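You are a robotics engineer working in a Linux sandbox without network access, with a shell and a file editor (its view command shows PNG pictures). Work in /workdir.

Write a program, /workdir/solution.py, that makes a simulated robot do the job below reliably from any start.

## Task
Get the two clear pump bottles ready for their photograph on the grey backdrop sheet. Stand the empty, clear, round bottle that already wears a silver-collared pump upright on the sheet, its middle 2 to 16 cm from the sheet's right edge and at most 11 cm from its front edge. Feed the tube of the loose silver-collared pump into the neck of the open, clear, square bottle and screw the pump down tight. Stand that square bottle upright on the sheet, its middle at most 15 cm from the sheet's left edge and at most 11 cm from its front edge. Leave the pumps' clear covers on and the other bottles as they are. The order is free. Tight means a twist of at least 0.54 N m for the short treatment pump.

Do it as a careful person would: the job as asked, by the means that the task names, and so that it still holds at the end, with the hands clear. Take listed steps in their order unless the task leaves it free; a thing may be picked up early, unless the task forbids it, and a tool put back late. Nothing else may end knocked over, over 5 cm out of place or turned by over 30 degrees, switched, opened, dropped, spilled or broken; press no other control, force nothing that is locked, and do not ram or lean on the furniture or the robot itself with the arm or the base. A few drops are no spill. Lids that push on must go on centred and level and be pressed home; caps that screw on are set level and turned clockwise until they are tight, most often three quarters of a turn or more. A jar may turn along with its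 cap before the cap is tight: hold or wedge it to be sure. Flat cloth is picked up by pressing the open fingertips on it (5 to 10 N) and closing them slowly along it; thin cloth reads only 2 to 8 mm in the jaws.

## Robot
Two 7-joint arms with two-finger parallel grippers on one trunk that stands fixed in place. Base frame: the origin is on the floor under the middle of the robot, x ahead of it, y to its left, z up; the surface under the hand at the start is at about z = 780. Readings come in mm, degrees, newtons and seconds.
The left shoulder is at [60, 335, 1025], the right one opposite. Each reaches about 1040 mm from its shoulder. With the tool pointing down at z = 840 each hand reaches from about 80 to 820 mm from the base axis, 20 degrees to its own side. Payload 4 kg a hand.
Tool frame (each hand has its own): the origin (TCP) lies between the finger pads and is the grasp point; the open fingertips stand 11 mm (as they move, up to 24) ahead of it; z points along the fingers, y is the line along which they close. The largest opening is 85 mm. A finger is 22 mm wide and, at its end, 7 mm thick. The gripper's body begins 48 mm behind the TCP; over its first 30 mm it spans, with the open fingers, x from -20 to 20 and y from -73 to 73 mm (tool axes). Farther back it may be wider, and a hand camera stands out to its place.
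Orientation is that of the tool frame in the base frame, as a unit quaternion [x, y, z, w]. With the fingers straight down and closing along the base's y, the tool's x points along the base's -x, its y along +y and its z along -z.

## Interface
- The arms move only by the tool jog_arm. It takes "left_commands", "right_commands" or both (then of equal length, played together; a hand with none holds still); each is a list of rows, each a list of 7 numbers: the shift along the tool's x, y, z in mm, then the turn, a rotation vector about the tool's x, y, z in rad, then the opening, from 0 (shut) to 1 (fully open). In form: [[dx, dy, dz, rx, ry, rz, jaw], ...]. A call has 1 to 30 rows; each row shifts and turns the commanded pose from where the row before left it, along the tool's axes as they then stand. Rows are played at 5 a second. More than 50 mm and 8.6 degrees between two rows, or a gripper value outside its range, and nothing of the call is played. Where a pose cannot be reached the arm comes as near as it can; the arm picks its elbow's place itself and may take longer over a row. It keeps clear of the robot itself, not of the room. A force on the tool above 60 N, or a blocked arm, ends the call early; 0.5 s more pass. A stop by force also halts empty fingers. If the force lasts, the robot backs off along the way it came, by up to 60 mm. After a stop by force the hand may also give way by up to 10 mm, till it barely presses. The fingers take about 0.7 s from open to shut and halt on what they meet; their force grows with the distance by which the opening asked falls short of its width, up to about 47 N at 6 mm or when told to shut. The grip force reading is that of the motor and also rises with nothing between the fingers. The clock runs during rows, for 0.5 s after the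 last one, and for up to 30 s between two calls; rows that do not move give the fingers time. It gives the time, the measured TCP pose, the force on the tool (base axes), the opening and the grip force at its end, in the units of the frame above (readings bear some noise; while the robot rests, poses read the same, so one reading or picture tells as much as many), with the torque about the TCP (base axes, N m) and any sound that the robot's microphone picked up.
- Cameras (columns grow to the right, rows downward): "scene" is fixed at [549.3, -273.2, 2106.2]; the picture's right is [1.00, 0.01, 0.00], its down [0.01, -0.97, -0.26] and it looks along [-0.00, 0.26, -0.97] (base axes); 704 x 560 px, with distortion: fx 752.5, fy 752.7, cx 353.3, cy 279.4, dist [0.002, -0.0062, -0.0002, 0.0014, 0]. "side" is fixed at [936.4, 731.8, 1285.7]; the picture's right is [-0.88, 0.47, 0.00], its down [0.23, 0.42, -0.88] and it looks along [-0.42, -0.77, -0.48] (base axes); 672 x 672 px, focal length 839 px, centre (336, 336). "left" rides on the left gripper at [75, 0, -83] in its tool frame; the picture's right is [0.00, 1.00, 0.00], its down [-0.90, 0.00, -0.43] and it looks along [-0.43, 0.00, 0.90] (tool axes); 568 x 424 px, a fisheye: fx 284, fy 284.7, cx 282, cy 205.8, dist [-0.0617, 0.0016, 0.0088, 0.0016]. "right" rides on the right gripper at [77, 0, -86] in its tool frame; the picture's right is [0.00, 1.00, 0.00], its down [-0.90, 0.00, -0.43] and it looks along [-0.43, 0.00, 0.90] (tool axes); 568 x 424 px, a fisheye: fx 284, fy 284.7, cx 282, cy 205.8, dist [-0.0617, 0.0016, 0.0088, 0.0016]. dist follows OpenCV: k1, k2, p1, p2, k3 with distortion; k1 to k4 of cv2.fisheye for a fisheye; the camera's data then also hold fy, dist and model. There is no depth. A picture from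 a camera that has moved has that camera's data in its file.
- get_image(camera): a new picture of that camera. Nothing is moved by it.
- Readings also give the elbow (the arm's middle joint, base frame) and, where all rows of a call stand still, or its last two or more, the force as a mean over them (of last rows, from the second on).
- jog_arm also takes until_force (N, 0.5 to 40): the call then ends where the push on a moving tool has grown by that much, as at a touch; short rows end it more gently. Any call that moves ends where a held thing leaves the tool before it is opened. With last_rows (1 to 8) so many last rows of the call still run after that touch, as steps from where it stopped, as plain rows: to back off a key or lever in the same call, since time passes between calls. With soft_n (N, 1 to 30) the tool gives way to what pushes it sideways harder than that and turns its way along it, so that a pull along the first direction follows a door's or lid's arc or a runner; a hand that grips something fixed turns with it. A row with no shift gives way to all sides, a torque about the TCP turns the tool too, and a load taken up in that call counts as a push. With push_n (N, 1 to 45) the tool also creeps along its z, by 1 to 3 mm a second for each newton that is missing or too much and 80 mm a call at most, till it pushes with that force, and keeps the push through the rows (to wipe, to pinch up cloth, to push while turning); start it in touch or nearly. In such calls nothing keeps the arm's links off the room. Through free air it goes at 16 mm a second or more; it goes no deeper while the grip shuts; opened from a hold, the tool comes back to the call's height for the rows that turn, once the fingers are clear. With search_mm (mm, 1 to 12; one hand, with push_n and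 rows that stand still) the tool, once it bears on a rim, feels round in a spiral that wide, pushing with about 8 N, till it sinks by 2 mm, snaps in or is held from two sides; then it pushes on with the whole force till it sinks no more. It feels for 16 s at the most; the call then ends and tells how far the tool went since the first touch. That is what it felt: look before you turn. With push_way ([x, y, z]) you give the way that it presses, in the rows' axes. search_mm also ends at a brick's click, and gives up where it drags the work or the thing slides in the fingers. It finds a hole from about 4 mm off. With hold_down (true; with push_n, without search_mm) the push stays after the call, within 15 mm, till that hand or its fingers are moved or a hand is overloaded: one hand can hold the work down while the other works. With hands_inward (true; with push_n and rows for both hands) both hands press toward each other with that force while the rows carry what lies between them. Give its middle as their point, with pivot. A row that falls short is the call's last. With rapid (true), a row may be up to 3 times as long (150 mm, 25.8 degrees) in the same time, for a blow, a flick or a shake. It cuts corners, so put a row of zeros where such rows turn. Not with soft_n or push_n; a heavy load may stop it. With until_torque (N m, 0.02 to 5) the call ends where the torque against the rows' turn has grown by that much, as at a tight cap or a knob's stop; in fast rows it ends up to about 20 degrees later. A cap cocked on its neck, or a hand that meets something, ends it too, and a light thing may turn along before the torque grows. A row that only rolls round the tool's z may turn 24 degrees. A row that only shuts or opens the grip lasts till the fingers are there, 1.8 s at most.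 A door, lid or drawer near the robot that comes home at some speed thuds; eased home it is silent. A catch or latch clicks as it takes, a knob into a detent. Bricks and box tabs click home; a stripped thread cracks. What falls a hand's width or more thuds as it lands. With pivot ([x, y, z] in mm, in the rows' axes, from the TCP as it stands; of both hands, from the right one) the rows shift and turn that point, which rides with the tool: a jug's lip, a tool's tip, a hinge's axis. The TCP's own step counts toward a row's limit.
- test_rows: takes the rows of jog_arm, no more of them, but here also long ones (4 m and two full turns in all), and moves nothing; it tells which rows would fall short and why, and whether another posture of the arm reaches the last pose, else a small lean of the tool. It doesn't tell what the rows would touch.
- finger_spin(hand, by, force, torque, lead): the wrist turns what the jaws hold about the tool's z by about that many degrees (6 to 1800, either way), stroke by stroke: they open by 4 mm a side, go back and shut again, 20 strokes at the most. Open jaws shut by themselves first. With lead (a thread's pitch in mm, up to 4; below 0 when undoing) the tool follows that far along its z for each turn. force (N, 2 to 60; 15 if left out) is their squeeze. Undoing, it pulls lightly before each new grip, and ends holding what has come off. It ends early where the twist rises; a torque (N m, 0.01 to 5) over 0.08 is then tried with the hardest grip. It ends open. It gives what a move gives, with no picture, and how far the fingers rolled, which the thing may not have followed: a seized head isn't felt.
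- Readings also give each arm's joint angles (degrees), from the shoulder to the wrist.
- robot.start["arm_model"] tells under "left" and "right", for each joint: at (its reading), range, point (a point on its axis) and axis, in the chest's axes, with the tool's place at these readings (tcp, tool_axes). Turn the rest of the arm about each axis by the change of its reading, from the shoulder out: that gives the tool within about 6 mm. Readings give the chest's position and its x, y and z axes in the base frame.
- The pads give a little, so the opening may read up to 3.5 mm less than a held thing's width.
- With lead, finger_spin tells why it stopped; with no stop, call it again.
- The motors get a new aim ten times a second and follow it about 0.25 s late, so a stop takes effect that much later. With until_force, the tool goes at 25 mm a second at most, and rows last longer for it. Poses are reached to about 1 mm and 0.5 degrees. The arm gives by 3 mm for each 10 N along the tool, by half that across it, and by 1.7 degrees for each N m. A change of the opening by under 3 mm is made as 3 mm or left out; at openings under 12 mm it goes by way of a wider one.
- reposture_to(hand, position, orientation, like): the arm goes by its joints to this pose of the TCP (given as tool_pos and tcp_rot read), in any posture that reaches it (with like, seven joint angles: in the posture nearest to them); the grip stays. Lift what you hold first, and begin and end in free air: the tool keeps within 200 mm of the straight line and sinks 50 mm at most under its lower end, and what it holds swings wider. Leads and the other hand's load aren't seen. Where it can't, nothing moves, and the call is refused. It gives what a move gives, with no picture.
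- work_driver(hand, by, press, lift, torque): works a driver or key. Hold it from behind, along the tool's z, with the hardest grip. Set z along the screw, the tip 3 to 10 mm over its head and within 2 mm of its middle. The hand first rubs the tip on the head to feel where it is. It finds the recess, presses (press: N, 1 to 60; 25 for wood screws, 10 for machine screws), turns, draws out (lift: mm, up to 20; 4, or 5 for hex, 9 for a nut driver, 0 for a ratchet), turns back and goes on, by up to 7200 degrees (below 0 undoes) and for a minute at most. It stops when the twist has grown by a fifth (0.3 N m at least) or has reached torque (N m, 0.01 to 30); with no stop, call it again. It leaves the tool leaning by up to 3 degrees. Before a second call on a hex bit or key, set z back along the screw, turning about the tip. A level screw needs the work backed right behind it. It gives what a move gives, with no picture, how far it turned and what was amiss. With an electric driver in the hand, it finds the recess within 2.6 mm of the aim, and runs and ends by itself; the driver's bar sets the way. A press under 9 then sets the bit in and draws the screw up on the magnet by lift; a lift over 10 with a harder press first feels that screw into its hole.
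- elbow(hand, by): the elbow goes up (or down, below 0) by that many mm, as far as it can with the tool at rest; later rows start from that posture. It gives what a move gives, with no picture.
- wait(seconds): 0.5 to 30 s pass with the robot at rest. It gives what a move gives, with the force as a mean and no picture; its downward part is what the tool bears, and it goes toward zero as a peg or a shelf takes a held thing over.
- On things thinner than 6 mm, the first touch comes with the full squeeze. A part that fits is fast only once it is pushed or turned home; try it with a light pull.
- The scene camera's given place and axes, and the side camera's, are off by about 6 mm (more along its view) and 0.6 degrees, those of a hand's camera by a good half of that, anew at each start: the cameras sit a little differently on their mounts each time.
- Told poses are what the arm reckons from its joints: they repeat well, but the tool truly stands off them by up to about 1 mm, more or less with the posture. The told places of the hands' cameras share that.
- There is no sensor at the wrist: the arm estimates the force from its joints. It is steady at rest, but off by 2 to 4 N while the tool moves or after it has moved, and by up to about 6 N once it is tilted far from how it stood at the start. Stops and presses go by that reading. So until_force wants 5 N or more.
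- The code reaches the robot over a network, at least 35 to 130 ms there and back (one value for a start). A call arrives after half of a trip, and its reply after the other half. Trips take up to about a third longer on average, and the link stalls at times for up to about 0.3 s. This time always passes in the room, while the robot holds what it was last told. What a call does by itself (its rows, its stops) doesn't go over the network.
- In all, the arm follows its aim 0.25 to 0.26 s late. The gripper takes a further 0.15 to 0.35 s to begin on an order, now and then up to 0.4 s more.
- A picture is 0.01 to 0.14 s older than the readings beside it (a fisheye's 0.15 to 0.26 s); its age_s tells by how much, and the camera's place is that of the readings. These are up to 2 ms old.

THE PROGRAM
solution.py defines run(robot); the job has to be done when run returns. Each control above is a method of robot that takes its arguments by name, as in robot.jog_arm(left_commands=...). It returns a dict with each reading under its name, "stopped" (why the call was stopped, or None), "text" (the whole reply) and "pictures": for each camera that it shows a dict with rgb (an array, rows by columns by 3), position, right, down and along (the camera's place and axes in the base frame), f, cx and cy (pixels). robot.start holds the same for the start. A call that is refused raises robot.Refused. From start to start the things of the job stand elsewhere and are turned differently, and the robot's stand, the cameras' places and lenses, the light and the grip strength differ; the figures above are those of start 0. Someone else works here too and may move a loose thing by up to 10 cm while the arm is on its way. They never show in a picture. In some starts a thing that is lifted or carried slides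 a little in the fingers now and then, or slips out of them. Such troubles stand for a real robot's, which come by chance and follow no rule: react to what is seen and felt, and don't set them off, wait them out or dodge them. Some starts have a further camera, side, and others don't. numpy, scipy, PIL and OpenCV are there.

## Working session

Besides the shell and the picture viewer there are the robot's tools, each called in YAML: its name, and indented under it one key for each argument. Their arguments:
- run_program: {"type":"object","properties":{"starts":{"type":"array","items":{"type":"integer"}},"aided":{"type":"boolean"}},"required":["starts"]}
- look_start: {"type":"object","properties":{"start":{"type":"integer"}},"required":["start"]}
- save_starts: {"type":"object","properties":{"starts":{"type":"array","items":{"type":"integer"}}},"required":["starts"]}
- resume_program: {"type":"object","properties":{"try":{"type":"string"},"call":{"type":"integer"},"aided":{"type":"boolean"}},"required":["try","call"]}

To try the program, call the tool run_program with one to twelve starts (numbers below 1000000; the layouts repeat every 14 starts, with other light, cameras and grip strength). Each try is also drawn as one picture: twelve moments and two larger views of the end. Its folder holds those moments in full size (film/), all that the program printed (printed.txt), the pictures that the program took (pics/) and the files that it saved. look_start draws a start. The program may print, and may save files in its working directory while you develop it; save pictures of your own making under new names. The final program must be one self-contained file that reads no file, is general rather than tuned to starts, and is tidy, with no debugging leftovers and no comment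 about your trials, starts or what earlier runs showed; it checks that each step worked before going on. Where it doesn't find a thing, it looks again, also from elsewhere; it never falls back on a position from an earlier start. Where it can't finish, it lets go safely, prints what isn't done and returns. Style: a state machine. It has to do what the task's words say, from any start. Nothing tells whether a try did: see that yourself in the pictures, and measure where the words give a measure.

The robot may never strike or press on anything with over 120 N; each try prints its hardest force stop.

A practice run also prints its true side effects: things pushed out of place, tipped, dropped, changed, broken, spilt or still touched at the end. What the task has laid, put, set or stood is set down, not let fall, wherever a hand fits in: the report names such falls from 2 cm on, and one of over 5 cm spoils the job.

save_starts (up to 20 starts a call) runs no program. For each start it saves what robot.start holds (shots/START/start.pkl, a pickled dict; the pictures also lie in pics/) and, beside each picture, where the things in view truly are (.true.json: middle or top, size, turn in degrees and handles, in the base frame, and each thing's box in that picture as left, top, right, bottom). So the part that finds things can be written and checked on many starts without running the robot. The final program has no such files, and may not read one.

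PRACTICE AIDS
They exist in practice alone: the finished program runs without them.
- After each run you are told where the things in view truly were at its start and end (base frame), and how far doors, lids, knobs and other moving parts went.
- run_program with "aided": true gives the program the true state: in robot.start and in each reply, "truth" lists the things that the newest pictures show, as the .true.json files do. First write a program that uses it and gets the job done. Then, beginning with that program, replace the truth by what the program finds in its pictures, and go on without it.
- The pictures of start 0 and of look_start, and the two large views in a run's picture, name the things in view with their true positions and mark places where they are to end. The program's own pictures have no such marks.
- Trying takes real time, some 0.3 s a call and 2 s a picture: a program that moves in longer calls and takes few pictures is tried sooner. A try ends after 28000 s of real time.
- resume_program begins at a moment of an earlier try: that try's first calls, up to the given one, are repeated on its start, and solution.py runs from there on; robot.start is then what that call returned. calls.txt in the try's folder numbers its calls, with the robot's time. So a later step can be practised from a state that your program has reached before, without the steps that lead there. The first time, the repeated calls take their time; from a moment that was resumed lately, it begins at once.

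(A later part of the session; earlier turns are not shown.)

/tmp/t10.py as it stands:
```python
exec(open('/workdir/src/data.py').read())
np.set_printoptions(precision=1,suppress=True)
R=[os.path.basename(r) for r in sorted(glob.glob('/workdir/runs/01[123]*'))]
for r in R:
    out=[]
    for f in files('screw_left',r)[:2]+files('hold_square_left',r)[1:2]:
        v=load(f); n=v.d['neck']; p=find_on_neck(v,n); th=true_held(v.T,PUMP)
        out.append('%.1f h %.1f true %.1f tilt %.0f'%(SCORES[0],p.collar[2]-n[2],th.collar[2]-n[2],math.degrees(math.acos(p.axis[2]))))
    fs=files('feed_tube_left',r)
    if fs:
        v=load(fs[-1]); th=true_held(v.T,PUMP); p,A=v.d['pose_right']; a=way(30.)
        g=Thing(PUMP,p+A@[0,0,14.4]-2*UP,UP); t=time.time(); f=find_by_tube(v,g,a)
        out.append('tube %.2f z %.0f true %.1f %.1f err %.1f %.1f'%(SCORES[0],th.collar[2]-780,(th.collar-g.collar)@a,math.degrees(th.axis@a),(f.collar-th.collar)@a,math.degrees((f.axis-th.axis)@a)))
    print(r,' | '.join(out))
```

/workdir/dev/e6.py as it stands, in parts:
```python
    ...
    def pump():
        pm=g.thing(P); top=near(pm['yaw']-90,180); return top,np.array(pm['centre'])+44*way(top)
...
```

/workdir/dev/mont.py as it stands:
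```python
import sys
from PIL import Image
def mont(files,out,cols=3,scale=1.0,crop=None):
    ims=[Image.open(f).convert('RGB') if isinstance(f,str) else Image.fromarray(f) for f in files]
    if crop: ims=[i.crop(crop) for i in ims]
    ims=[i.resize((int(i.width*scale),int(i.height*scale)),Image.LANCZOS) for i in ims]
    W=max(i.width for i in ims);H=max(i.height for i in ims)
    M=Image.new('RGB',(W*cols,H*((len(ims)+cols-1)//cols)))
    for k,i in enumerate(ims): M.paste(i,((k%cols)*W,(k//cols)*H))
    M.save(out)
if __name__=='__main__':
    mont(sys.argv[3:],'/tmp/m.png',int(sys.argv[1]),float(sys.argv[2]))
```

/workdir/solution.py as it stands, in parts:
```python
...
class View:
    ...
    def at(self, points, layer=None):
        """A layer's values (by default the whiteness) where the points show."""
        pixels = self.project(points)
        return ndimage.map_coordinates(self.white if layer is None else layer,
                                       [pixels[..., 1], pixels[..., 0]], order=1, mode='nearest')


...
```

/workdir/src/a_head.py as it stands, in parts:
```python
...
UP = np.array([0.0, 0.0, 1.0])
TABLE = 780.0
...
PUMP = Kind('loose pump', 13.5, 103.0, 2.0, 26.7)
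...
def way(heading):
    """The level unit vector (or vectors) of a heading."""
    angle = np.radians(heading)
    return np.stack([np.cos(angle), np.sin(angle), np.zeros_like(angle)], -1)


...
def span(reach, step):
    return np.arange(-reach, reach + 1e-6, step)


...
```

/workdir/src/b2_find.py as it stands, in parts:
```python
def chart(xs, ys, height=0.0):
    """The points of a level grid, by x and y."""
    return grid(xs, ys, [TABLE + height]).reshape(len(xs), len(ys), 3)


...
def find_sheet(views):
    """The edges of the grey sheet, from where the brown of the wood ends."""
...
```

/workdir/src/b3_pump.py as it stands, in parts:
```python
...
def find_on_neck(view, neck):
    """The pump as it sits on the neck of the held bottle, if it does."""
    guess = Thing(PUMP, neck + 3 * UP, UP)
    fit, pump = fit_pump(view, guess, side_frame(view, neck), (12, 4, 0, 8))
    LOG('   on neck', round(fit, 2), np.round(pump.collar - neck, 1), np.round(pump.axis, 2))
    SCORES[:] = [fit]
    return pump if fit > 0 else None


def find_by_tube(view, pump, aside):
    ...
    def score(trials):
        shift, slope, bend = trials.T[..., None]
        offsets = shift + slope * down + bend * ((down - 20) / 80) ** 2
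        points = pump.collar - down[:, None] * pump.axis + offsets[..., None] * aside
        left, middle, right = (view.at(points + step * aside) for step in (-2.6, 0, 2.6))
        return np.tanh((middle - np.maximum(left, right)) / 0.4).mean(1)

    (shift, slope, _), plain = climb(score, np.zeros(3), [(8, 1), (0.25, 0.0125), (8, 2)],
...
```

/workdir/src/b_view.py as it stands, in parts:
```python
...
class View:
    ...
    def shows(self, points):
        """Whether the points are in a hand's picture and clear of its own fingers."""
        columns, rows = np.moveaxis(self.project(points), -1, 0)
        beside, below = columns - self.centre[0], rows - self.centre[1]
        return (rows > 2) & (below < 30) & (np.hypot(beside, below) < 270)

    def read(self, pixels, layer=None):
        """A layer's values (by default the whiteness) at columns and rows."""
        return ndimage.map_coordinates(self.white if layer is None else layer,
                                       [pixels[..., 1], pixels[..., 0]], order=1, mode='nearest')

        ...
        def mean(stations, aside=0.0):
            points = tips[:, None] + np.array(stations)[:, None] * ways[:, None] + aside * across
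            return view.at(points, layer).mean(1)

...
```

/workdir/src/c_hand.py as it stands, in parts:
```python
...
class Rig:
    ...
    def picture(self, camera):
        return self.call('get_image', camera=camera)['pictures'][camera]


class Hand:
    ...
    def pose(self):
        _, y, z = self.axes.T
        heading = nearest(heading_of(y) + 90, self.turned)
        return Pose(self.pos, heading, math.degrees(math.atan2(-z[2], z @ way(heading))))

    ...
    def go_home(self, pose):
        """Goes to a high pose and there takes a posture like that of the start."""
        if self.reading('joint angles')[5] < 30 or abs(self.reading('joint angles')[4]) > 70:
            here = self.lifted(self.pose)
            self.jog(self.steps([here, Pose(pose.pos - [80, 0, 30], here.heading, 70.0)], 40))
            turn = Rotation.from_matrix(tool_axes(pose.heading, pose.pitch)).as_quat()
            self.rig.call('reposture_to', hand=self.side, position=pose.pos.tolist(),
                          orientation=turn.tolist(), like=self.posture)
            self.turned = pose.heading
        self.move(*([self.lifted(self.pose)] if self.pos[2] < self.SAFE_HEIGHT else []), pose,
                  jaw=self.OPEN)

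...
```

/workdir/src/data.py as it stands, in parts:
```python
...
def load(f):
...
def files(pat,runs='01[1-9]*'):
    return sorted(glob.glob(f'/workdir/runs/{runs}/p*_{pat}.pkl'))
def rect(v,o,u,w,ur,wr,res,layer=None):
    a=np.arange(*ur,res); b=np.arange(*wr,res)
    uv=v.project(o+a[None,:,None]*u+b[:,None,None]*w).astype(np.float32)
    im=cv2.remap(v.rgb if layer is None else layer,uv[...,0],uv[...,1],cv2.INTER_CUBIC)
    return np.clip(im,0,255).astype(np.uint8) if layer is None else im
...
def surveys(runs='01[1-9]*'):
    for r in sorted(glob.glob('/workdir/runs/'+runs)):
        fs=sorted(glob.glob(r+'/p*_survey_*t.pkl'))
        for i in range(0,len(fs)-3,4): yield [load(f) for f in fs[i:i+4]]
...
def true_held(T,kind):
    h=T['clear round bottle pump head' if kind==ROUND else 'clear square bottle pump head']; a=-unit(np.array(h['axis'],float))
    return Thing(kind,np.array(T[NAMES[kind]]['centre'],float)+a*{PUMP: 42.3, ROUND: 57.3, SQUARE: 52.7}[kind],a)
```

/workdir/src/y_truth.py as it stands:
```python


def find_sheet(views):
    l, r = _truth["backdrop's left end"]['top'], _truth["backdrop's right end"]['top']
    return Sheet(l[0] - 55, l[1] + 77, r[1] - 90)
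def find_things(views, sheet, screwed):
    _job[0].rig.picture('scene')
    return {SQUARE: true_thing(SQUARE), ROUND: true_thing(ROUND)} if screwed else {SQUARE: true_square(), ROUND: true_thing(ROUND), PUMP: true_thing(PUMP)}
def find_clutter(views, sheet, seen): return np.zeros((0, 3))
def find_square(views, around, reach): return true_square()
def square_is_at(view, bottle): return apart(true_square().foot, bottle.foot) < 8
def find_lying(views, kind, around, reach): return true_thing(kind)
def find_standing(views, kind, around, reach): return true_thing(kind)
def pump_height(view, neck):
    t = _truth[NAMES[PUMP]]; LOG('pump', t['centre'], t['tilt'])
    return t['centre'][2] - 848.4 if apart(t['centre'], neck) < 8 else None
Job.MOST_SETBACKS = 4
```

```bash
cd /workdir/src; cat > /tmp/t11.py <<'E'
exec(open('/workdir/src/data.py').read())
np.set_printoptions(precision=1,suppress=True,linewidth=200)
R=[os.path.basename(r) for r in sorted(glob.glob('/workdir/runs/01[123]*')) if 'start12' not in r]
D=[]
for r in R:
    v=load(files('feed_tube_left',r)[-1]); th=true_held(v.T,PUMP); a=way(30.)
    down=np.arange(16,100,6.); off=span(14,.1); prof=[]
    for d in down:
        P=th.collar-(d+np.array([-1,0,1.]))[:,None,None]*th.axis+off[:,None]*a
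        l,m,rr=(v.at(P+s*a).mean(0) for s in (-2.8,0,2.8)); w=ndimage.gaussian_filter1d(m-np.maximum(l,rr),5); prof.append(off[w.argmax()])
    print(r[4:],np.array(prof))
E
python3 /tmp/t11.py
```

```text
start1 [ 8.4 -0.7 -0.8 -0.7 -0.7 -0.7 -0.9 -0.7 -0.8 -0.9 -1.1 -1.3 -1.4 -1.6]
start2 [-7.7 -0.1 -0.1  0.2  0.3  0.6  0.7  1.1  1.4  1.8  2.   2.5  3.   3.5]
start4 [10.4 -0.5 -0.5 -0.4 -0.5 -0.6 -0.6 -0.7 -0.7 -0.8 -0.9 -1.  -1.2 -1.4]
start4 [12.2 -0.3 -0.  -0.3 -0.3 -0.1 -0.2 -0.2 -0.2 -0.3 -0.4 -0.4 -0.6 -0.8]
start5 [13.   1.1  1.1  1.3  1.1  1.1  1.2  1.   0.9  0.7  0.6  0.3  0.2 -0. ]
start10 [14.  -0.8 -1.2 -0.9 -1.1 -1.  -1.1 -1.4 -1.5 -1.7 -1.8 -2.1 -2.4 -2.6]
start11 [10.3 -1.  -0.8 -0.5 -0.5 -0.3 -0.4  0.3  0.6  1.1  1.5  1.9  2.5  3.1]
start13 [ 9.2 -0.5 -0.4 -0.   0.1  0.4  0.7  1.   1.3  1.7  2.2  2.7  3.2  3.8]
start14 [ 9.9 -0.7 -0.6 -0.4 -0.4 -0.4 -0.5 -0.4 -0.5 -0.5 -0.6 -0.7 -0.7 -0.9]
start6 [10.5  0.8  0.9  0.8  0.9  0.8  0.8  0.9  0.9  0.9  0.7  0.6  0.5  0.4]
start7 [-8.8 -1.4 -1.3 -1.  -0.8 -0.6 -0.4 -0.1  0.1  0.5  0.8  1.2  1.6  2.1]
start9 [-10.5  -0.6  -0.4  -0.1   0.1   0.3   0.8   1.2   1.5   2.    2.6   3.1   3.7   4.3]
```

```bash
cd /workdir/src; python3 - <<'E'
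s=open('b3_pump.py').read()
s=s.replace("((down - 20) / 80) ** 2","((down - 10) / 85) ** 2")
s=s.replace('''        left, middle, right = (view.at(points + step * aside) for step in (-2.6, 0, 2.6))
        return np.tanh((middle - np.maximum(left, right)) / 0.4).mean(1)
''','''        left, right = (view.at(points + 1.2 * side * aside) - view.at(points + 2.3 * side * aside)
                       for side in (-1, 1))
        return (left + right).mean(1) / 2
''')
s=s.replace("(12, 4, 0, 8))","(12, 4, 3, 6))")
open('b3_pump.py','w').write(s)
E
time python3 /tmp/t10.py
```

```text
011_start1 3.6 h -1.9 true -0.7 tilt 0 | 4.0 h -6.7 true -5.7 tilt 0 | 1.7 h 2.3 true -103.0 tilt 3 | tube 0.67 z 133 true 1.8 0.0 err -0.3 -0.4
011_start2 3.9 h -0.8 true -0.7 tilt 0 | 4.1 h -5.6 true -5.7 tilt 0 | 1.6 h 0.1 true -102.0 tilt 6 | tube 0.68 z 132 true -1.7 3.3 err 0.7 1.0
011_start4 3.7 h -2.1 true -0.7 tilt 0 | 4.0 h -6.6 true -5.7 tilt 0 | 1.8 h 2.1 true -103.0 tilt 6 | tube 0.69 z 134 true -0.3 6.7 err -0.5 -0.9
012_start4 3.7 h -1.6 true -0.7 tilt 0 | 4.0 h -6.3 true -5.7 tilt 0 | 2.0 h 1.7 true -103.0 tilt 7 | tube 0.69 z 134 true -2.4 5.9 err 0.1 -0.4
012_start5 3.6 h -1.5 true -0.7 tilt 0 | 4.1 h -5.8 true -5.7 tilt 0 | 1.7 h 6.3 true -103.0 tilt 0 | tube 0.71 z 132 true -2.7 5.1 err 1.9 0.2
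013_start10 1.3 h -0.4 true -103.0 tilt 5 | tube 0.70 z 134 true -5.4 2.6 err -0.1 0.9
013_start11 3.5 h -1.8 true -0.7 tilt 1 | 4.1 h -6.2 true -5.7 tilt 0 | 1.9 h 2.1 true -102.0 tilt 5 | tube 0.67 z 131 true -0.1 0.0 err -0.2 0.6
013_start12 1.9 h 5.0 true -102.0 tilt 5 | tube 0.29 z 226 true -0.0 -0.3 err 6.0 3.9
013_start13 3.6 h -0.9 true -0.7 tilt 1 | 3.6 h -5.6 true -5.7 tilt 0 | 1.6 h 2.0 true -102.0 tilt 5 | tube 0.73 z 133 true 0.0 0.0 err 0.2 0.3
013_start14 3.3 h -1.3 true -0.7 tilt 1 | 3.4 h -6.0 true -5.7 tilt 1 | 1.9 h -3.7 true -103.0 tilt 7 | tube 0.72 z 131 true -0.5 0.5 err -1.0 -1.5
013_start6 1.7 h 3.2 true -103.0 tilt 2 | tube 0.77 z 133 true -0.4 2.1 err 1.2 -0.5
013_start7 3.1 h -1.3 true -0.7 tilt 0 | 3.4 h -5.3 true -5.7 tilt 0 | 1.3 h 4.6 true -102.0 tilt 5 | tube 0.62 z 130 true -1.4 1.0 err -1.1 -0.6
013_start9 3.9 h -0.3 true -0.7 tilt 1 | 4.2 h -5.2 true -5.7 tilt 1 | 1.3 h 5.2 true -102.0 tilt 3 | tube 0.67 z 133 true -0.2 0.5 err -0.0 0.1
real	0m29.661s
user	0m25.467s
sys	0m4.334s
```

```bash
cd /workdir/src; cat >> b2_find.py <<'E'


def find_clutter(views, sheet):
    """Points all over the opaque things that lie on the sheet or on the wood before it."""
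    ys, found = np.arange(sheet.right + 15, sheet.left - 15, 4.0), []
    for xs in (np.arange(-220.0, -20.0, 4.0), np.arange(15.0, 200.0, 4.0)):
        points = chart(sheet.front + xs, ys, 19.0)
        odd = np.full(points.shape[:2], np.inf)
        for view in views:
            shown = view.shows(points)
            if shown.sum() > 1000:
                colours = np.log(np.stack([view.at(points, view.rgb[..., k]) for k in range(3)], -1) + 20)
                strange = np.abs(colours - np.median(colours[shown], 0)).max(2)
                odd = np.where(shown, np.minimum(odd, ndimage.maximum_filter(strange, 2)), odd)
        found.append(points[ndimage.binary_opening(np.isfinite(odd) & (odd > 0.4), np.ones((5, 5)))])
    return np.vstack([np.vstack(found) + height * UP for height in (-10, 5, 19)])
E
cat > /tmp/v7.py <<'E'
exec(open('/workdir/src/data.py').read())
ims=[]
for r in sorted(glob.glob('/workdir/runs/01[23]*')):
    S=list(surveys(os.path.basename(r)))
    for vs in (S[0],S[-1])[:1+(len(ims)<3)]:
        sh=find_sheet(vs); P=find_clutter(vs,sh)
        a=rect(vs[0],np.array([0,0,TABLE+19]),np.array([0,-1.,0]),np.array([-1.,0,0]),(-400,400),(-950,-380),2)
        for p in P: cv2.circle(a,(int((400-p[1])/2),int((950-p[0])/2)),0,(0,255,0),-1)
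        ims.append(a)
mont(ims,'/tmp/m.png',cols=4,scale=0.9)
E
python3 /tmp/v7.py
```

```text
(no output)
```

View /tmp/m.png

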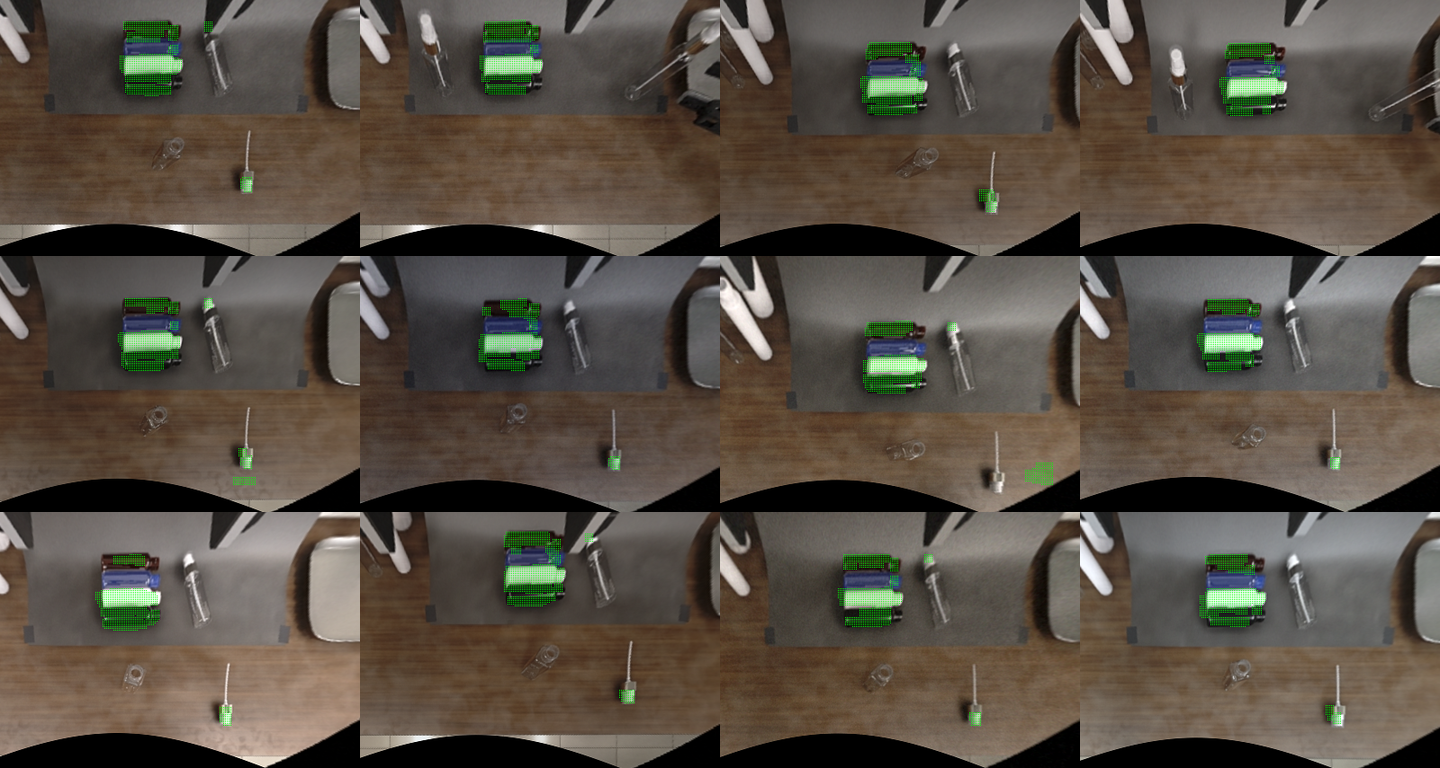

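```bash
cd /workdir; grep -h "twist" runs/01[123]*/log.txt | sed 's/.*J \[[^]]*\]//' | head -12; grep -rh -i "twist" runs/00*/printed.txt runs/00*/log.txt 2>/dev/null | cut -c1-600 | head -6; grep -i -m3 "spin" runs/013_start7/calls.txt | cut -c1-400; grep -A12 "== screw" runs/013_start7/log.txt | cut -c1-200; sed -n '/== feed_tube/,$p' runs/013_start10/log.txt | cut -c1-190 | head -32
```

```text
 the twist at the wrist rose to the torque asked for  514.0
 the twist at the wrist rose to the torque asked for  515.0
 the twist at the wrist rose to the torque asked for  529.0
 the twist at the wrist rose to the torque asked for  530.0
 the twist at the wrist rose to the torque asked for  515.0
 the twist at the wrist rose to the torque asked for  529.0
 the twist at the wrist rose to the torque asked for  529.0
 the twist at the wrist rose to the torque asked for  529.0
 the twist at the wrist rose to the torque asked for  529.0
 the twist at the wrist rose to the torque asked for  530.0
t91 r [562.   39.7 911.8] [17 90]  F [-0.9, 1.0, -0.6] Tz 0.02 gap 33.3 0.1 J [34, 49, -5, 56, 4, 75, -21] ez 1299 the twist at the wrist rose to the torque asked for
   >> ['fingers rolled: 271.0', 'strokes: 5', 'stopped: the twist at the wrist rose to the torque asked for']
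t133 r [561.4  38.7 905.3] [39 90]  F [-0.9, 1.0, -1.4] Tz -0.01 gap 40.3 0.1 J [33, 50, -9, 56, 7, 75, -1] ez 1296 the twist at the wrist rose to the torque asked for
   >> ['fingers rolled: 71.0', 'strokes: 3', 'stopped: the twist at the wrist rose to the torque asked for']
t112 r [611.9  30.2 908.2] [-5 89]  F [0.3, 0.8, 1.9] Tz 0.17 gap 40.3 0.1 J [38, 55, 14, 44, -12, 81, -32] ez 1265 the twist at the wrist rose to the torque asked for
   >> ['fingers rolled: 529.0', 'strokes: 5', 'stopped: the twist at the wrist rose to the torque asked for']
49 114.6 s finger_spin
== screw
t67 r [562.4  29.9 966.1] 120 90 F [-0.8, 0.2, 0.1] gap 50.4 J [27, 48, -22, 50, 16, 84, 76]   
      in hand square bottle [ 4.5 -0.6  4.6] -160.0 0
  pic 17 left
pump [563.0, 29.0, 853.0] 0
t68 r [562.9  29.  911.5] 120 90 F [-1.6, 1.4, 1.2] gap 47.2 J [27, 50, -22, 56, 17, 76, 75]   
      in hand square bottle [ 4.5 -0.7  4.5] -160.0 0
t70 r [562.8  29.1 911.7] 120 90 F [-1.7, 1.5, 1.3] gap 26.4 J [27, 50, -22, 56, 17, 76, 75]   
      in hand square bottle [ 4.5 -0.7  4.5] -160.0 0
t115 r [561.1  29.7 907.8] 4 90 F [-0.6, 0.5, 0.9] gap 40.4 J [36, 49, 2, 57, -1, 75, -32] the twist at the wrist rose to the torque asked for  529.0
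      in hand square bottle [ 4.4 -0.6  4.5] -160.0 0
t116 r [561.1  29.7 907.8] 4 90 F [-0.6, 0.5, 0.9] gap 48.4 J [36, 49, 2, 57, -1, 75, -32]   
      in hand square bottle [ 4.4 -0.6  4.5] -160.0 0
== feed_tube
t45 r [ 550.    22.4 1022.2] 30 20 F [-2.1, -1.1, 2.9] gap 26.0 J [-7, 53, -76, 127, -38, -71, 64]   
      in hand short treatment pump [-43.4  -0.2  21.8] 105.0 8
      in hand square bottle [ 4.4 -0.3  5.7] 20.0 0
  pic 11 left
  pic 12 right
tip [-19.   -6.9   0.2] [-16.9  -5.6   0.2] 0.78 0.71
t46 r [ 569.9   28.5 1011.4] 30 20 F [-3.3, -0.7, 3.5] gap 26.0 J [-6, 55, -74, 125, -35, -69, 64]   
      in hand short treatment pump [-43.4  -0.3  22.2] 105.0 7
      in hand square bottle [ 4.6 -0.1  5.8] 20.0 0
  pic 13 left
  pic 14 right
tip [ 1.6  0.6 -1.8] [ 3.1  2.  -1.8] 0.9 0.78
t48 r [ 566.3   28.4 1013.4] 30 20 F [-2.5, 1.1, 3.0] gap 26.0 J [-7, 54, -75, 125, -36, -68, 64]   
      in hand short treatment pump [-43.6   0.2  21.8] 105.0 8
      in hand square bottle [4.6 0.  5.8] 20.0 0
t52 r [550.7  21.6 920.2] 30 20 F [-1.1, -0.5, 5.0] gap 26.0 J [-1, 68, -65, 130, -21, -83, 57]   
      in hand short treatment pump [-43.3  -0.1  22.1] 105.0 3
      in hand square bottle [ 4.4 -1.   5.9] 20.0 0
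  pic 15 left
  pic 16 right
t70 r [553.8  17.8 911.2] 31 19 F [2.3, 2.0, 11.1] gap 26.0 J [-1, 67, -60, 131, -16, -81, 53]   
      in hand short treatment pump [-42.3   0.1  22.2] 106.0 2
      in hand square bottle [ 4.3 -0.7  5.8] 20.0 0
t72 r [554.3  18.8 912. ] 31 19 F [-3.1, 0.7, 4.1] gap 50.0 J [-1, 67, -60, 131, -16, -81, 53]   
      in hand square bottle [4.6 0.  6.1] 20.0 0
t78 r [558.7  28.3 959.9] 120 90 F [-1.5, -0.3, 1.5] gap 50.0 J [25, 50, -28, 50, 21, 85, 74]   
      in hand square bottle [4.7 0.1 6.2] 20.0 0
!! t78 feed_tube SETBACK the right hand fell short
== let_go
      in hand square bottle [ 4.6 -0.1  6.1] 20.0 0
t82 r [558.7  28.3 960. ] 120 90 F [-1.4, 0.1, 0.8] gap 70.0 J [25, 50, -28, 50, 21, 85, 74]   
```

```bash
cd /workdir/src; mkdir -p old; cp *.py old/; rm y_truth.py
cat > a_head.py <<'E'
"""Ready two clear pump bottles for their photograph.

The left hand holds the square bottle while the right one feeds the pump's tube into its neck and
screws the pump down; then both bottles are stood on the backdrop sheet. A state machine leads
through the steps. Its hub is a survey of the table with the hands' cameras, which finds the
things, checks what has been done and picks the next step.

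Lengths are in mm and angles in degrees, in the base frame unless said otherwise.
"""
import math
from collections import namedtuple

import cv2
import numpy as np
from scipy import ndimage
from scipy.spatial.transform import Rotation

UP = np.array([0.0, 0.0, 1.0])
TABLE = 780.0

# Along its axis a thing is measured from its collar: the middle of the pump's silver collar, or
# the rim of an open neck. It ends `length` below that and is gripped at `grip`, where the jaws
# read `gap`. When it lies, its axis is `radius` above the table.
Kind = namedtuple('Kind', 'name radius length grip gap')
PUMP = Kind('loose pump', 13.5, 103.0, 2.0, 26.7)
OPEN = Kind('open square bottle', 18.0, 116.0, -28.0, 36.5)
SQUARE = Kind('square bottle', 18.0, 110.7, -47.0, 36.5)
ROUND = Kind('round bottle', 19.0, 119.8, -47.0, 35.4)
UNKNOWN = Kind('thing with a pump', 16.0, 115.0, 0.0, 0.0)
COVER_TOP = 37.3

Thing = namedtuple('Thing', 'kind collar axis yaw', defaults=[0.0])     # the axis points to the top
Sheet = namedtuple('Sheet', 'front left right')
Pose = namedtuple('Pose', 'pos heading pitch')                          # of a tool; see tool_axes


class Setback(Exception):
    """A step did not work out."""


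# ---------------------------------------------------------------------------------- geometry

def way(heading):
    """The level unit vector (or vectors) of a heading."""
    angle = np.radians(heading)
    return np.stack([np.cos(angle), np.sin(angle), np.zeros_like(angle)], -1)


def heading_of(vector):
    return math.degrees(math.atan2(vector[1], vector[0]))


def nearest(angle, to, period=360.0):
    """The angle, changed by whole periods to come nearest to another."""
    return angle - period * round((angle - to) / period)


def unit(vectors):
    return vectors / (np.linalg.norm(vectors, axis=-1, keepdims=True) + 1e-9)


def apart(a, b):
    """The distance between points as seen from above."""
    return np.linalg.norm((np.asarray(a) - b)[..., :2], axis=-1)


def on_table(point):
    return np.array([point[0], point[1], TABLE])


def span(reach, step):
    return np.arange(-reach, reach + 1e-6, step)


def grid(*axes):
    """Every combination of the axes' values, one to a row."""
    return np.stack(np.meshgrid(*axes, indexing='ij'), -1).reshape(-1, len(axes))


def tool_axes(heading, pitch):
    """A tool's x, y and z as columns. The fingers point along the heading, pitched down
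    (90: straight down), and close level; the camera is above them or on the heading's side."""
    sin, cos = math.sin(math.radians(pitch)), math.cos(math.radians(pitch))
    x, z = way(heading) * sin + UP * cos, way(heading) * cos - UP * sin
    return np.column_stack([x, np.cross(z, x), z])


def shifted(pose, by):
    return pose._replace(pos=pose.pos + by)


def backed(pose, distance):
    """The pose drawn back along its fingers."""
    return shifted(pose, -distance * tool_axes(pose.heading, pose.pitch)[:, 2])


def holding(point, offset, heading, pitch):
    """The pose in which the tool's point `offset` is at `point`."""
    return Pose(point - tool_axes(heading, pitch) @ offset, heading, pitch)


def is_standing(thing):
    return thing.axis[2] > 0.7


def grip_point(thing):
    return thing.collar + thing.kind.grip * thing.axis


def resting(kind, place, axis, yaw=0.0):
    """A thing that lies or stands on the table with its collar over a place."""
    height = kind.length if axis[2] > 0.7 else kind.radius
    return Thing(kind, on_table(place) + height * UP, axis, yaw)


def surface(thing):
    """Points all over a thing."""
    kind = thing.kind
    top = 0.0 if kind == OPEN else COVER_TOP
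    along, angle = grid(np.linspace(top, -kind.length, 15), span(np.pi, np.pi / 6)).T
    radius = np.where((along < -15) & (kind == PUMP), 3.0, kind.radius)
    radius *= 1.25 if kind in (OPEN, SQUARE) and is_standing(thing) else 1.0
    across = unit(np.cross(thing.axis, [0.01, 0.0, 1.0]))
    return (thing.collar + np.outer(along, thing.axis) + np.outer(radius * np.cos(angle), across)
            + np.outer(radius * np.sin(angle), np.cross(thing.axis, across)))


E
cat > b_view.py <<'E'
# ---------------------------------------------------------------------------------- pictures

class View:
    """A picture from a hand's fisheye camera, which stood at `pos`."""

    def __init__(self, picture, pos):
        self.rgb = np.asarray(picture['rgb'], np.float32)
        self.pos = np.asarray(pos)
        self.axes = np.column_stack([picture['right'], picture['down'], picture['along']])
        self.focal = np.array([picture['f'], picture['fy']])
        self.centre = np.array([picture['cx'], picture['cy']])
        self.distortion = [*picture['dist'][::-1], 1.0]
        self.white = np.log(cv2.GaussianBlur(self.rgb.min(2), (0, 0), 0.7) + 20)

    def project(self, points):
        """The columns and rows of points."""
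        local = (points - self.pos) @ self.axes
        radius = np.hypot(local[..., 0], local[..., 1]) + 1e-9
        angle = np.arctan2(radius, local[..., 2])
        scale = angle * np.polyval(self.distortion, angle ** 2) / radius
        return local[..., :2] * scale[..., None] * self.focal + self.centre

    def shows(self, points):
        """Whether points are in the picture and clear of the hand's own fingers."""
        pixels = self.project(points)
        offsets = pixels - self.centre
        return (pixels[..., 1] > 2) & (offsets[..., 1] < 30) & (np.linalg.norm(offsets, axis=-1) < 270)

    def read(self, pixels, layer=None):
        """A layer's values (by default the whiteness) at columns and rows."""
        return ndimage.map_coordinates(self.white if layer is None else layer,
                                       [pixels[..., 1], pixels[..., 0]], order=1, mode='nearest')

    def at(self, points, layer=None):
        return self.read(self.project(points), layer)


def score_of(fit):
    """A fit is a pair: its score, and what was fitted."""
    return fit[0]


def climb(score, start, *stages):
    """The best fit of parameters, by ever finer grids of one (reach, step) per parameter."""
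    for stage in stages:
        trials = start + grid(*[span(reach, step) for reach, step in stage])
        scores = np.concatenate([score(part) for part in np.array_split(trials, 1 + len(trials) // 4000)])
        start = trials[scores.argmax()]
    return scores.max(), start


def chart(xs, ys, height=0.0):
    """The points of a level grid, by x and y."""
    return grid(xs, ys, [TABLE + height]).reshape(len(xs), len(ys), 3)


def pooled(views, points, measure):
    """A measure's mean over the views that show each point, the near ones counting most."""
    weights = [view.shows(points) / np.sum((points - view.pos) ** 2, -1) ** 2 for view in views]
    return sum(weight * measure(view) for view, weight in zip(views, weights)) / (sum(weights) + 1e-30)


def peaks(points, heights, count):
    """The points of a chart where it has its highest peaks."""
    tops = (heights == ndimage.maximum_filter(heights, 5)) & (heights > 0)
    return points[tops][np.argsort(-heights[tops])[:count]]


def camera_mount(picture, pos, axes):
    """Where a hand's camera truly sits in the tool frame, from the light edges of the open pads."""
    view, points, inward = View(picture, picture['position']), [], []
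    for side in (-1, 1):
        for z in np.linspace(-20, 7, 10):
            points += [[11, side * 44.2, z], [11, side * 49.75, z]]
            inward += [[0, side, 0], [0, -side, 0]]
        for y in np.linspace(45.5, 48.5, 6):
            points.append([11, side * y, 8.9])
            inward.append([0, 0, -1.5])

    def contrast(shifts, width):
        edges, step = np.array(points) - shifts[:, None], width * np.array(inward)
        return (view.at(pos + (edges + step) @ axes.T) - view.at(pos + (edges - step) @ axes.T)).mean(1)

    _, rough = climb(lambda shifts: contrast(shifts, 1.4), np.zeros(3), [(14, 1.4)] * 3)
    _, shift = climb(lambda shifts: contrast(shifts, 0.6), rough, [(1.5, 0.3)] * 3, [(0.3, 0.1)] * 3)
    return (view.pos - pos) @ axes + shift


E
cat > b2_find.py <<'E'
# --------------------------------------------------------------------------- finding the sheet

def find_sheet(views):
    """The edges of the grey sheet, from where the brown of the wood ends."""
    xs, ys = np.arange(450.0, 950.0), np.arange(-600.0, 600.0)
    points, middle = chart(xs, ys), np.abs(ys) < 200

    def brownness(view):
        rgb = cv2.GaussianBlur(view.rgb, (0, 0), 1.0)
        return view.at(points, (rgb[..., 0] - rgb[..., 2]) / (rgb.sum(2) + 30))

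    brown = pooled(views, points, brownness)
    ahead = np.median(brown[:, middle], axis=1)
    front = 10 + ndimage.gaussian_filter1d(ahead, 2.5, order=1)[10:350].argmin()
    wood, grey = ahead[front - 8], ahead[front + 8]
    hem, across = (np.median(brown[front + near:front + far], axis=0) for near, far in ((6, 20), (40, 110)))
    runs, _ = ndimage.label(np.minimum(hem, across) < 0.7 * grey + 0.3 * wood)
    run = np.flatnonzero(runs == np.bincount(runs[runs > 0], minlength=1).argmax())
    if wood - grey < 0.02 or len(run) < 350 or run[0] < 10 or run[-1] > len(ys) - 10:
        return None
    rise = ndimage.gaussian_filter1d(across, 2.5, order=1)      # tape widens the hem, not this
    left = run[-1] - 30 + rise[run[-1] - 30:run[-1] + 10].argmax()
    right = run[0] - 10 + rise[run[0] - 10:run[0] + 30].argmin()
    return Sheet(xs[front], ys[left], ys[right])


def find_clutter(views, sheet, things):
    """Points all over whatever lies on the sheet besides the things of the job."""
    points = chart(sheet.front + np.arange(15.0, 200.0, 4), np.arange(sheet.right + 15, sheet.left - 15, 4), 19)
    odd = np.full(points.shape[:2], np.inf)
    for view in views:
        shown = view.shows(points)
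        if shown.mean() > 0.3:
            colours = np.log(np.stack([view.at(points, view.rgb[..., k]) for k in range(3)], -1) + 20)
            strange = ndimage.maximum_filter(np.abs(colours - np.median(colours[shown], 0)).max(2), 2)
            odd = np.where(shown, np.minimum(odd, strange), odd)
    found = points[ndimage.binary_opening(np.isfinite(odd) & (odd > 0.4), np.ones((5, 5)))]
    for thing in things:
        found = found[apart(found[:, None], surface(thing)).min(1) > 18]
    return np.vstack([found + height * UP for height in (-10, 5, 19)])


E
cat > b4_square.py <<'E'
# ---------------------------------------------------------------- finding the open square bottle

def line_fit(view, points, tangents):
    """How well faint light lines in a picture follow curves, given as rows of points."""
    pixels = view.project(points)
    along = 1.5 * unit(view.project(points + tangents) - pixels)
    middle = view.read(pixels)

    def features(step):
        before, after = view.read(pixels - step), view.read(pixels + step)
        ridge = middle - (before + after) / 2
        return np.tanh(ridge / 0.02), np.tanh(np.hypot(ridge, (after - before) / 2) / 0.04)

    (ridge, edge), (_, grain) = features(along[..., ::-1] * [1, -1]), features(along)
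    return (0.5 * ridge + edge - grain).mean(-1)


def square_lines(view, trials):
    """How well the rim, flange, shoulder, foot and sides of the bottle fit at places (x, y, yaw)."""
    feet = trials[:, None] * [1, 1, 0] + TABLE * UP
    angles = np.arange(0.0, 360.0, 15.0)
    score = sum(weight * line_fit(view, feet + radius * way(angles) + height * UP, way(angles + 90))
                for weight, radius, height in ((1.5, 9.8, 115.5), (1.0, 11.4, 97.5)))
    faces = trials[:, 2:] + np.repeat([0.0, 90.0, 180.0, 270.0], 5)
    offsets = np.tile(span(11, 5.5), 4)[:, None] * way(faces + 90)
    score += sum(line_fit(view, feet + half * way(faces) + offsets + height * UP, way(faces + 90))
                 for half, height in ((15.3, 92.5), (16.5, 1.0)))
    across, sides = unit(np.cross(feet - view.pos, UP)), way(trials[:, 2:] + [0.0, 90.0])
    corner = 6 * across + 12 * (np.sign(np.sum(sides * across, 2))[..., None] * sides).sum(1, keepdims=True)
    heights = np.linspace(8, 84, 12)[:, None] * UP
    return score + line_fit(view, np.hstack([feet + corner + heights, feet - corner + heights]), UP)


def fit_open(view, place, reach=6.0):
    """The best fit of the open bottle near a place."""
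    fit, best = climb(lambda trials: square_lines(view, trials), place * [1, 1, 0],
                      [(reach, 1.5), (reach, 1.5), (37.5, 15)], [(1, 0.5), (1, 0.5), (42, 6)],
                      [(0.5, 0.5), (0.5, 0.5), (4, 2)])
    return fit, resting(OPEN, best, UP, best[2])


def find_open(views, low, high):
    """The open square bottle, if it stands between two corners."""
    points = chart(np.arange(low[0], high[0], 1.5), np.arange(low[1], high[1], 1.5), OPEN.length)
    ring = np.exp(-((np.hypot(span(15, 1.5)[:, None], span(15, 1.5)) - 9.8) / 1.5) ** 2)
    guesses = []
    for view in views:
        lines = np.tanh((view.white - cv2.GaussianBlur(view.white, (0, 0), 2.5)) / 0.04)
        for rim in peaks(points, cv2.filter2D(view.at(points, lines), -1, ring) * view.shows(points), 40):
            fit, _ = climb(lambda trials: square_lines(view, trials), rim * [1, 1, 0],
                           [(1.5, 1.5), (1.5, 1.5), (37.5, 15)])
            guesses.append((fit, rim))
    fits = []
    for _, rim in sorted(guesses, key=score_of)[-8:]:
        each = [fit_open(view, rim) for view in views if view.shows(rim)]
        fit, bottle = max(each, key=score_of)
        fits.append(((fit + np.mean([*map(score_of, each)])) / 2, bottle))
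    return [bottle for fit, bottle in sorted(fits, key=score_of)[-1:] if fit > 2.0]


def find_again(view, thing):
    """The thing, if a close view shows it still lying or standing near where it was."""
    low, high = thing.collar - 130, thing.collar + 130
    if thing.kind == OPEN:
        return next(iter(find_open([view], low, high)), None)
    for other in sorted(find_pumps([view], low, high), key=lambda other: apart(other.collar, thing.collar)):
        if is_standing(other) == is_standing(thing) and (walls([view], other) < 0.06) == (thing.kind == PUMP):
            return fit_resting(view, resting(thing.kind, other.collar, other.axis))[1]
    return None


def still_there(view, thing):
    if thing.kind == OPEN:
        return score_of(fit_open(view, thing.collar, 4.5)) > 1.9
    return score_of(fit_resting(view, thing._replace(kind=UNKNOWN))) > 3.0


E
cat > b3_pump.py <<'E'
# ------------------------------------------------------------------ finding what wears a pump

class Profile:
    """How pumps at trial places look in one view. A point on them is told by how far it lies along
    the axis from the collar, aside from the axis, and nearer to the camera than the axis."""

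    def __init__(self, view, collars, axes):
        self.view, self.collars = view, collars
        sight = view.pos - collars
        across = unit(np.cross(axes, sight))
        self.frames = np.stack([axes, across, np.cross(across, axes)], 1)
        self.range = np.median(np.sum(sight * self.frames[:, 2], 1)) + 1e-3     # camera from axis
        self.lead = np.median(np.sum(sight * axes, 1))                          # and along it
        self.pixel = math.hypot(self.range, self.lead) / view.focal[0]          # in mm

    def white(self, along, aside=0.0, near=0.0):
        local = np.stack(np.broadcast_arrays(along, aside, near), -1)
        points = self.collars[:, None] + local.reshape(-1, 3) @ self.frames
        return self.view.at(points).reshape(-1, *local.shape[:-1])

    def head(self):
        """How much whiter the head is than what lies beside it."""
        along = np.array([[19.0], [24.0], [29.0]])
        return (self.white(along, [-4.0, 4.0]) - self.white(along, [-17.0, 17.0])).mean((1, 2))

    def tube(self):
        """How plainly a light line, which may be bent, runs on from the collar."""
        rows = self.white(-np.arange(38.0, 97.0, 5.3).reshape(4, 3, 1), span(12, 1.5)).mean(2)
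        ridge = rows[..., 3:-3] - np.maximum(rows[..., :-6], rows[..., 6:])
        ridge -= np.outer([0.036, 0.024, 0.012, 0.006], np.abs(span(7.5, 1.5)))
        return np.tanh(ridge.max(2) / 0.25).mean(1)

    def sides(self, along, radius, blur):
        """The steps in whiteness into a cylinder over both its sides."""
        aside = np.array([-1.0, 1.0]) * radius / math.sqrt(1 - min(radius / self.range, 0.8) ** 2)
        inward = -np.sign(aside) * min(blur * self.pixel, radius)
        steps = self.white(along[:, None], aside + inward) - self.white(along[:, None], aside - inward)
        return np.tanh(steps / 0.25).reshape(len(steps), -1)

    def rim(self, along, radius, blur):
        """The steps in whiteness toward the cover over a circle's near half (radius < 0: far half)."""
        aside, near = radius * np.sin(span(1.0, 0.25)), radius * np.cos(span(1.0, 0.25))
        step = blur * self.pixel * math.hypot(self.range, self.lead - along) / self.range
        return np.tanh((self.white(along + step, aside, near) - self.white(along - step, aside, near)) / 0.25)

    def outline(self, kind, blur):
        """How well the edges of the button, the ring under it, the collar, the tube's root and
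        a round bottle's wall fit the picture."""
        score = (self.sides(np.linspace(23, 33, 5), 7.7, blur).mean(1)
                 - self.rim(34.3, -7.7 if self.lead > 34 else 7.7, blur).mean(1)
                 + self.sides(np.linspace(12, 19, 5), 9.9, blur).mean(1)
                 + 0.7 * self.rim(10.3, 9.9 if self.lead > 10 else 13.2, blur).mean(1)
                 + 0.7 * np.abs(self.sides(np.linspace(-8, 8, 5), 13.2, blur)).mean(1)
                 + 0.7 * np.abs(self.rim(-10.0, 13.2, blur)).mean(1)
                 + self.sides(np.linspace(-24, -48, 7), 1.8, blur).mean(1))
        if kind == ROUND:
            score += 2 * np.abs(self.sides(np.linspace(-30, -108, 14), 18.8, blur)).mean(1)
        return score


def fit_pump(view, thing, frame, reach):
    """The best fit of a thing's outline when it is shifted along a frame's x, y and z and turned
    about the frame's z, each within its reach."""
    def places(trials):
        axes = Rotation.from_rotvec(np.radians(trials[:, 3:]) * frame[:, 2]).apply(thing.axis)
        return grip_point(thing) + trials[:, :3] @ frame.T - thing.kind.grip * axes, axes

    def score(blur):
        return lambda trials: Profile(view, *places(trials)).outline(thing.kind, blur)

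    pixel = Profile(view, thing.collar[None], thing.axis[None]).pixel
    step = min(max(3 * pixel, 1.0), 2.0)
    _, rough = climb(score(step / pixel), np.zeros(4), [(step * round(most / step), step) for most in reach])
    stages = [[(part * (most > 0), part / 2) for most in reach] for part in (step, step / 2)]
    fit, best = climb(score(1.2), rough, *stages)
    collars, axes = places(best[None])
    return fit, Thing(thing.kind, collars[0], axes[0])


def fit_resting(view, thing):
    return fit_pump(view, thing, np.eye(3), (10, 10, 0, 0 if is_standing(thing) else 6))


def fit_upright(view, thing, heading, reach):
    """The best fit of a thing that may be higher, further aside, further along a view's heading,
    and tilted aside."""
    return fit_pump(view, thing, np.column_stack([UP, way(heading - 90), way(heading)]), reach)


def showing(views, thing):
    """The views that show a thing's head and tube."""
    return [view for view in views if view.shows(thing.collar + np.outer([25, -50], thing.axis)).all()]


def best_view(views, thing):
    """The best fit of a thing on the table in any view that shows it."""
    return max((fit_resting(view, thing) for view in showing(views, thing)), key=score_of, default=(0, thing))


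def likeness(views, collars, axes):
    """How much there is of a white head and a light tube at these places, from 0 to 1."""
    def measure(view):
        profile = Profile(view, collars, axes)
        return np.sqrt(np.clip(profile.head() / 0.7, 0, 1) * np.maximum(profile.tube(), 0))

    shown = np.array([view.shows(collars + 25 * axes) & view.shows(collars - 50 * axes) for view in views])
    return (shown * [measure(view) for view in views]).sum(0) / np.maximum(shown.sum(0), 1)


def guess_pumps(views, low, high, standing):
    """Rough fits of lying or standing pumps to the white spots between two corners."""
    height = UNKNOWN.length + 24 if standing else UNKNOWN.radius
    points = chart(np.arange(low[0], high[0], 2.5), np.arange(low[1], high[1], 2.5), height)

    def spots(view):
        white = view.at(points)
        return cv2.GaussianBlur(white, (0, 0), 2) - cv2.GaussianBlur(white, (0, 0), 7)

    def places(head, trials):
        axes = np.broadcast_to(UP, trials.shape) if standing else way(trials[:, 2])
        return head + trials * [1, 1, 0] - 24 * axes, axes

    turn = 0 if standing else 1
    for head in peaks(points, pooled(views, points, spots) - 0.08, 30):
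        like, best = climb(lambda trials: likeness(views, *places(head, trials)), np.zeros(3),
                           [(0, 1), (0, 1), (180 * turn, 4)], [(6, 3), (6, 3), (4 * turn, 2)])
        collars, axes = places(head, best[None])
        yield like, Thing(UNKNOWN, collars[0], axes[0].copy())


def find_pumps(views, low, high):
    """Whatever wears a pump between two corners, the plainest first."""
    fits, found = [], []
    for standing in (False, True):
        for like, guess in sorted(guess_pumps(views, low, high, standing), key=score_of)[-8:]:
            if like > 0.4:
                fit, thing = best_view(views, guess)
                fits.append((fit + 2 * like, thing))
    for fit, thing in sorted(fits, key=score_of, reverse=True):
        spine = thing.collar + np.outer(np.linspace(30, -90, 13), thing.axis)
        if fit > 5.4 and all(apart(spine[:, None], other).min() > 18 for _, other in found):
            found.append((thing, spine))
    return [thing for thing, _ in found]


def walls(views, thing):
    """How much more is to be seen round a pump's tube than further out: about 0 without a bottle."""
    def bends(view):
        _, (_, collar, axis, _) = fit_resting(view, thing)
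        along = -np.arange(16.0, 124.0, 2.0).reshape(9, 6, 1)
        white = Profile(view, collar[None], axis[None]).white(along, span(34, 1))[0].mean(1)
        return np.tanh(np.abs(white[:, :-4] + white[:, 4:] - 2 * white[:, 2:-2]) / 0.15).mean(0)

    bend = np.mean([bends(view) for view in showing(views, thing) or views], 0)
    aside = np.abs(span(32, 1))
    return bend[(aside > 12) & (aside < 22)].mean() - bend[aside > 24].mean()


def tube_end(view, layer, origin, along, across, reach):
    """The best fit of a light tube's end in the plane of `along` (up the tube) and `across`."""
    def score(trials):
        tips = origin + trials[:, :1] * along + trials[:, 1:2] * across
        ways = along + trials[:, 2:] * across

        def mean(stations, aside=0.0):
            points = tips[:, None] + np.array(stations)[:, None] * ways[:, None] + aside * across
            return view.at(points, layer).mean(1)

        shaft = [1.5, 3.5, 5.5, 8, 10.5]
        ridge = (mean(shaft, -0.8) + mean(shaft, 0.8)) / 2 - np.maximum(mean(shaft, -3.2), mean(shaft, 3.2))
        beyond = (mean([-0.7, -1.5]) + np.maximum(mean([-2.5, -4]), mean([-6, -8, -10]))) / 2
        return np.minimum(ridge, mean([0.7, 1.5, 2.5]) - beyond) + 0.15 * ridge

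    fit, best = climb(score, np.zeros(3), [(reach[0], 1), (reach[1], 1), (0.3, 0.15)],
                      [(1, 0.25), (1, 0.25), (0.1, 0.05)])
    return fit, origin + best[0] * along + best[1] * across


def find_tip(beside, backdrop, above, aim):
    """The tube's tip near `aim`. The holding hand's camera tells its height and how far it is to
    the side, from what has changed since the backdrop view; the feeding hand's tells the rest."""
    now, before = (np.log(cv2.GaussianBlur(view.rgb, (0, 0), 1) + 20) for view in (beside, backdrop))
    change = np.minimum(np.abs(now - before - np.median(now - before, (0, 1))).max(2) / 0.2, 1)
    side, across = (unit(view.axes[:, 0] * [1, 1, 0]) for view in (beside, above))
    first_fit, first = tube_end(beside, change, aim, UP, side, (18, 30))
    second_fit, second = tube_end(above, np.exp(above.white) / 200, first, np.cross(UP, across), across, (8, 12))
    if first_fit < 0.25 or second_fit < 0.15:
        return None
    sight = unit(first - beside.pos)
    return first + sight * ((second - first) @ across) / (sight @ across)


def fit_tube(view, pump, aside):
    """The best fit of a pump, shifted and tilted along `aside`, to its bent tube in the bottle."""
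    down = np.arange(24.0, 92.0, 2.0)

    def score(trials):
        shift, slope, bend = trials.T[..., None]
        offsets = shift + slope * down + bend * ((down - 10) / 85) ** 2
        points = pump.collar - down[:, None] * pump.axis + offsets[..., None] * aside
        return sum(view.at(points + 1.2 * side) - view.at(points + 2.3 * side)
                   for side in (aside, -aside)).mean(1) / 2

    fit, (shift, slope, _) = climb(score, np.zeros(3), [(10, 1), (0.3, 0.0125), (8, 2)],
                                   [(1, 0.25), (0.025, 0.005), (2, 0.5)])
    return fit, Thing(PUMP, pump.collar + shift * aside, unit(pump.axis - slope * aside))


E
```

```text
(no output)
```

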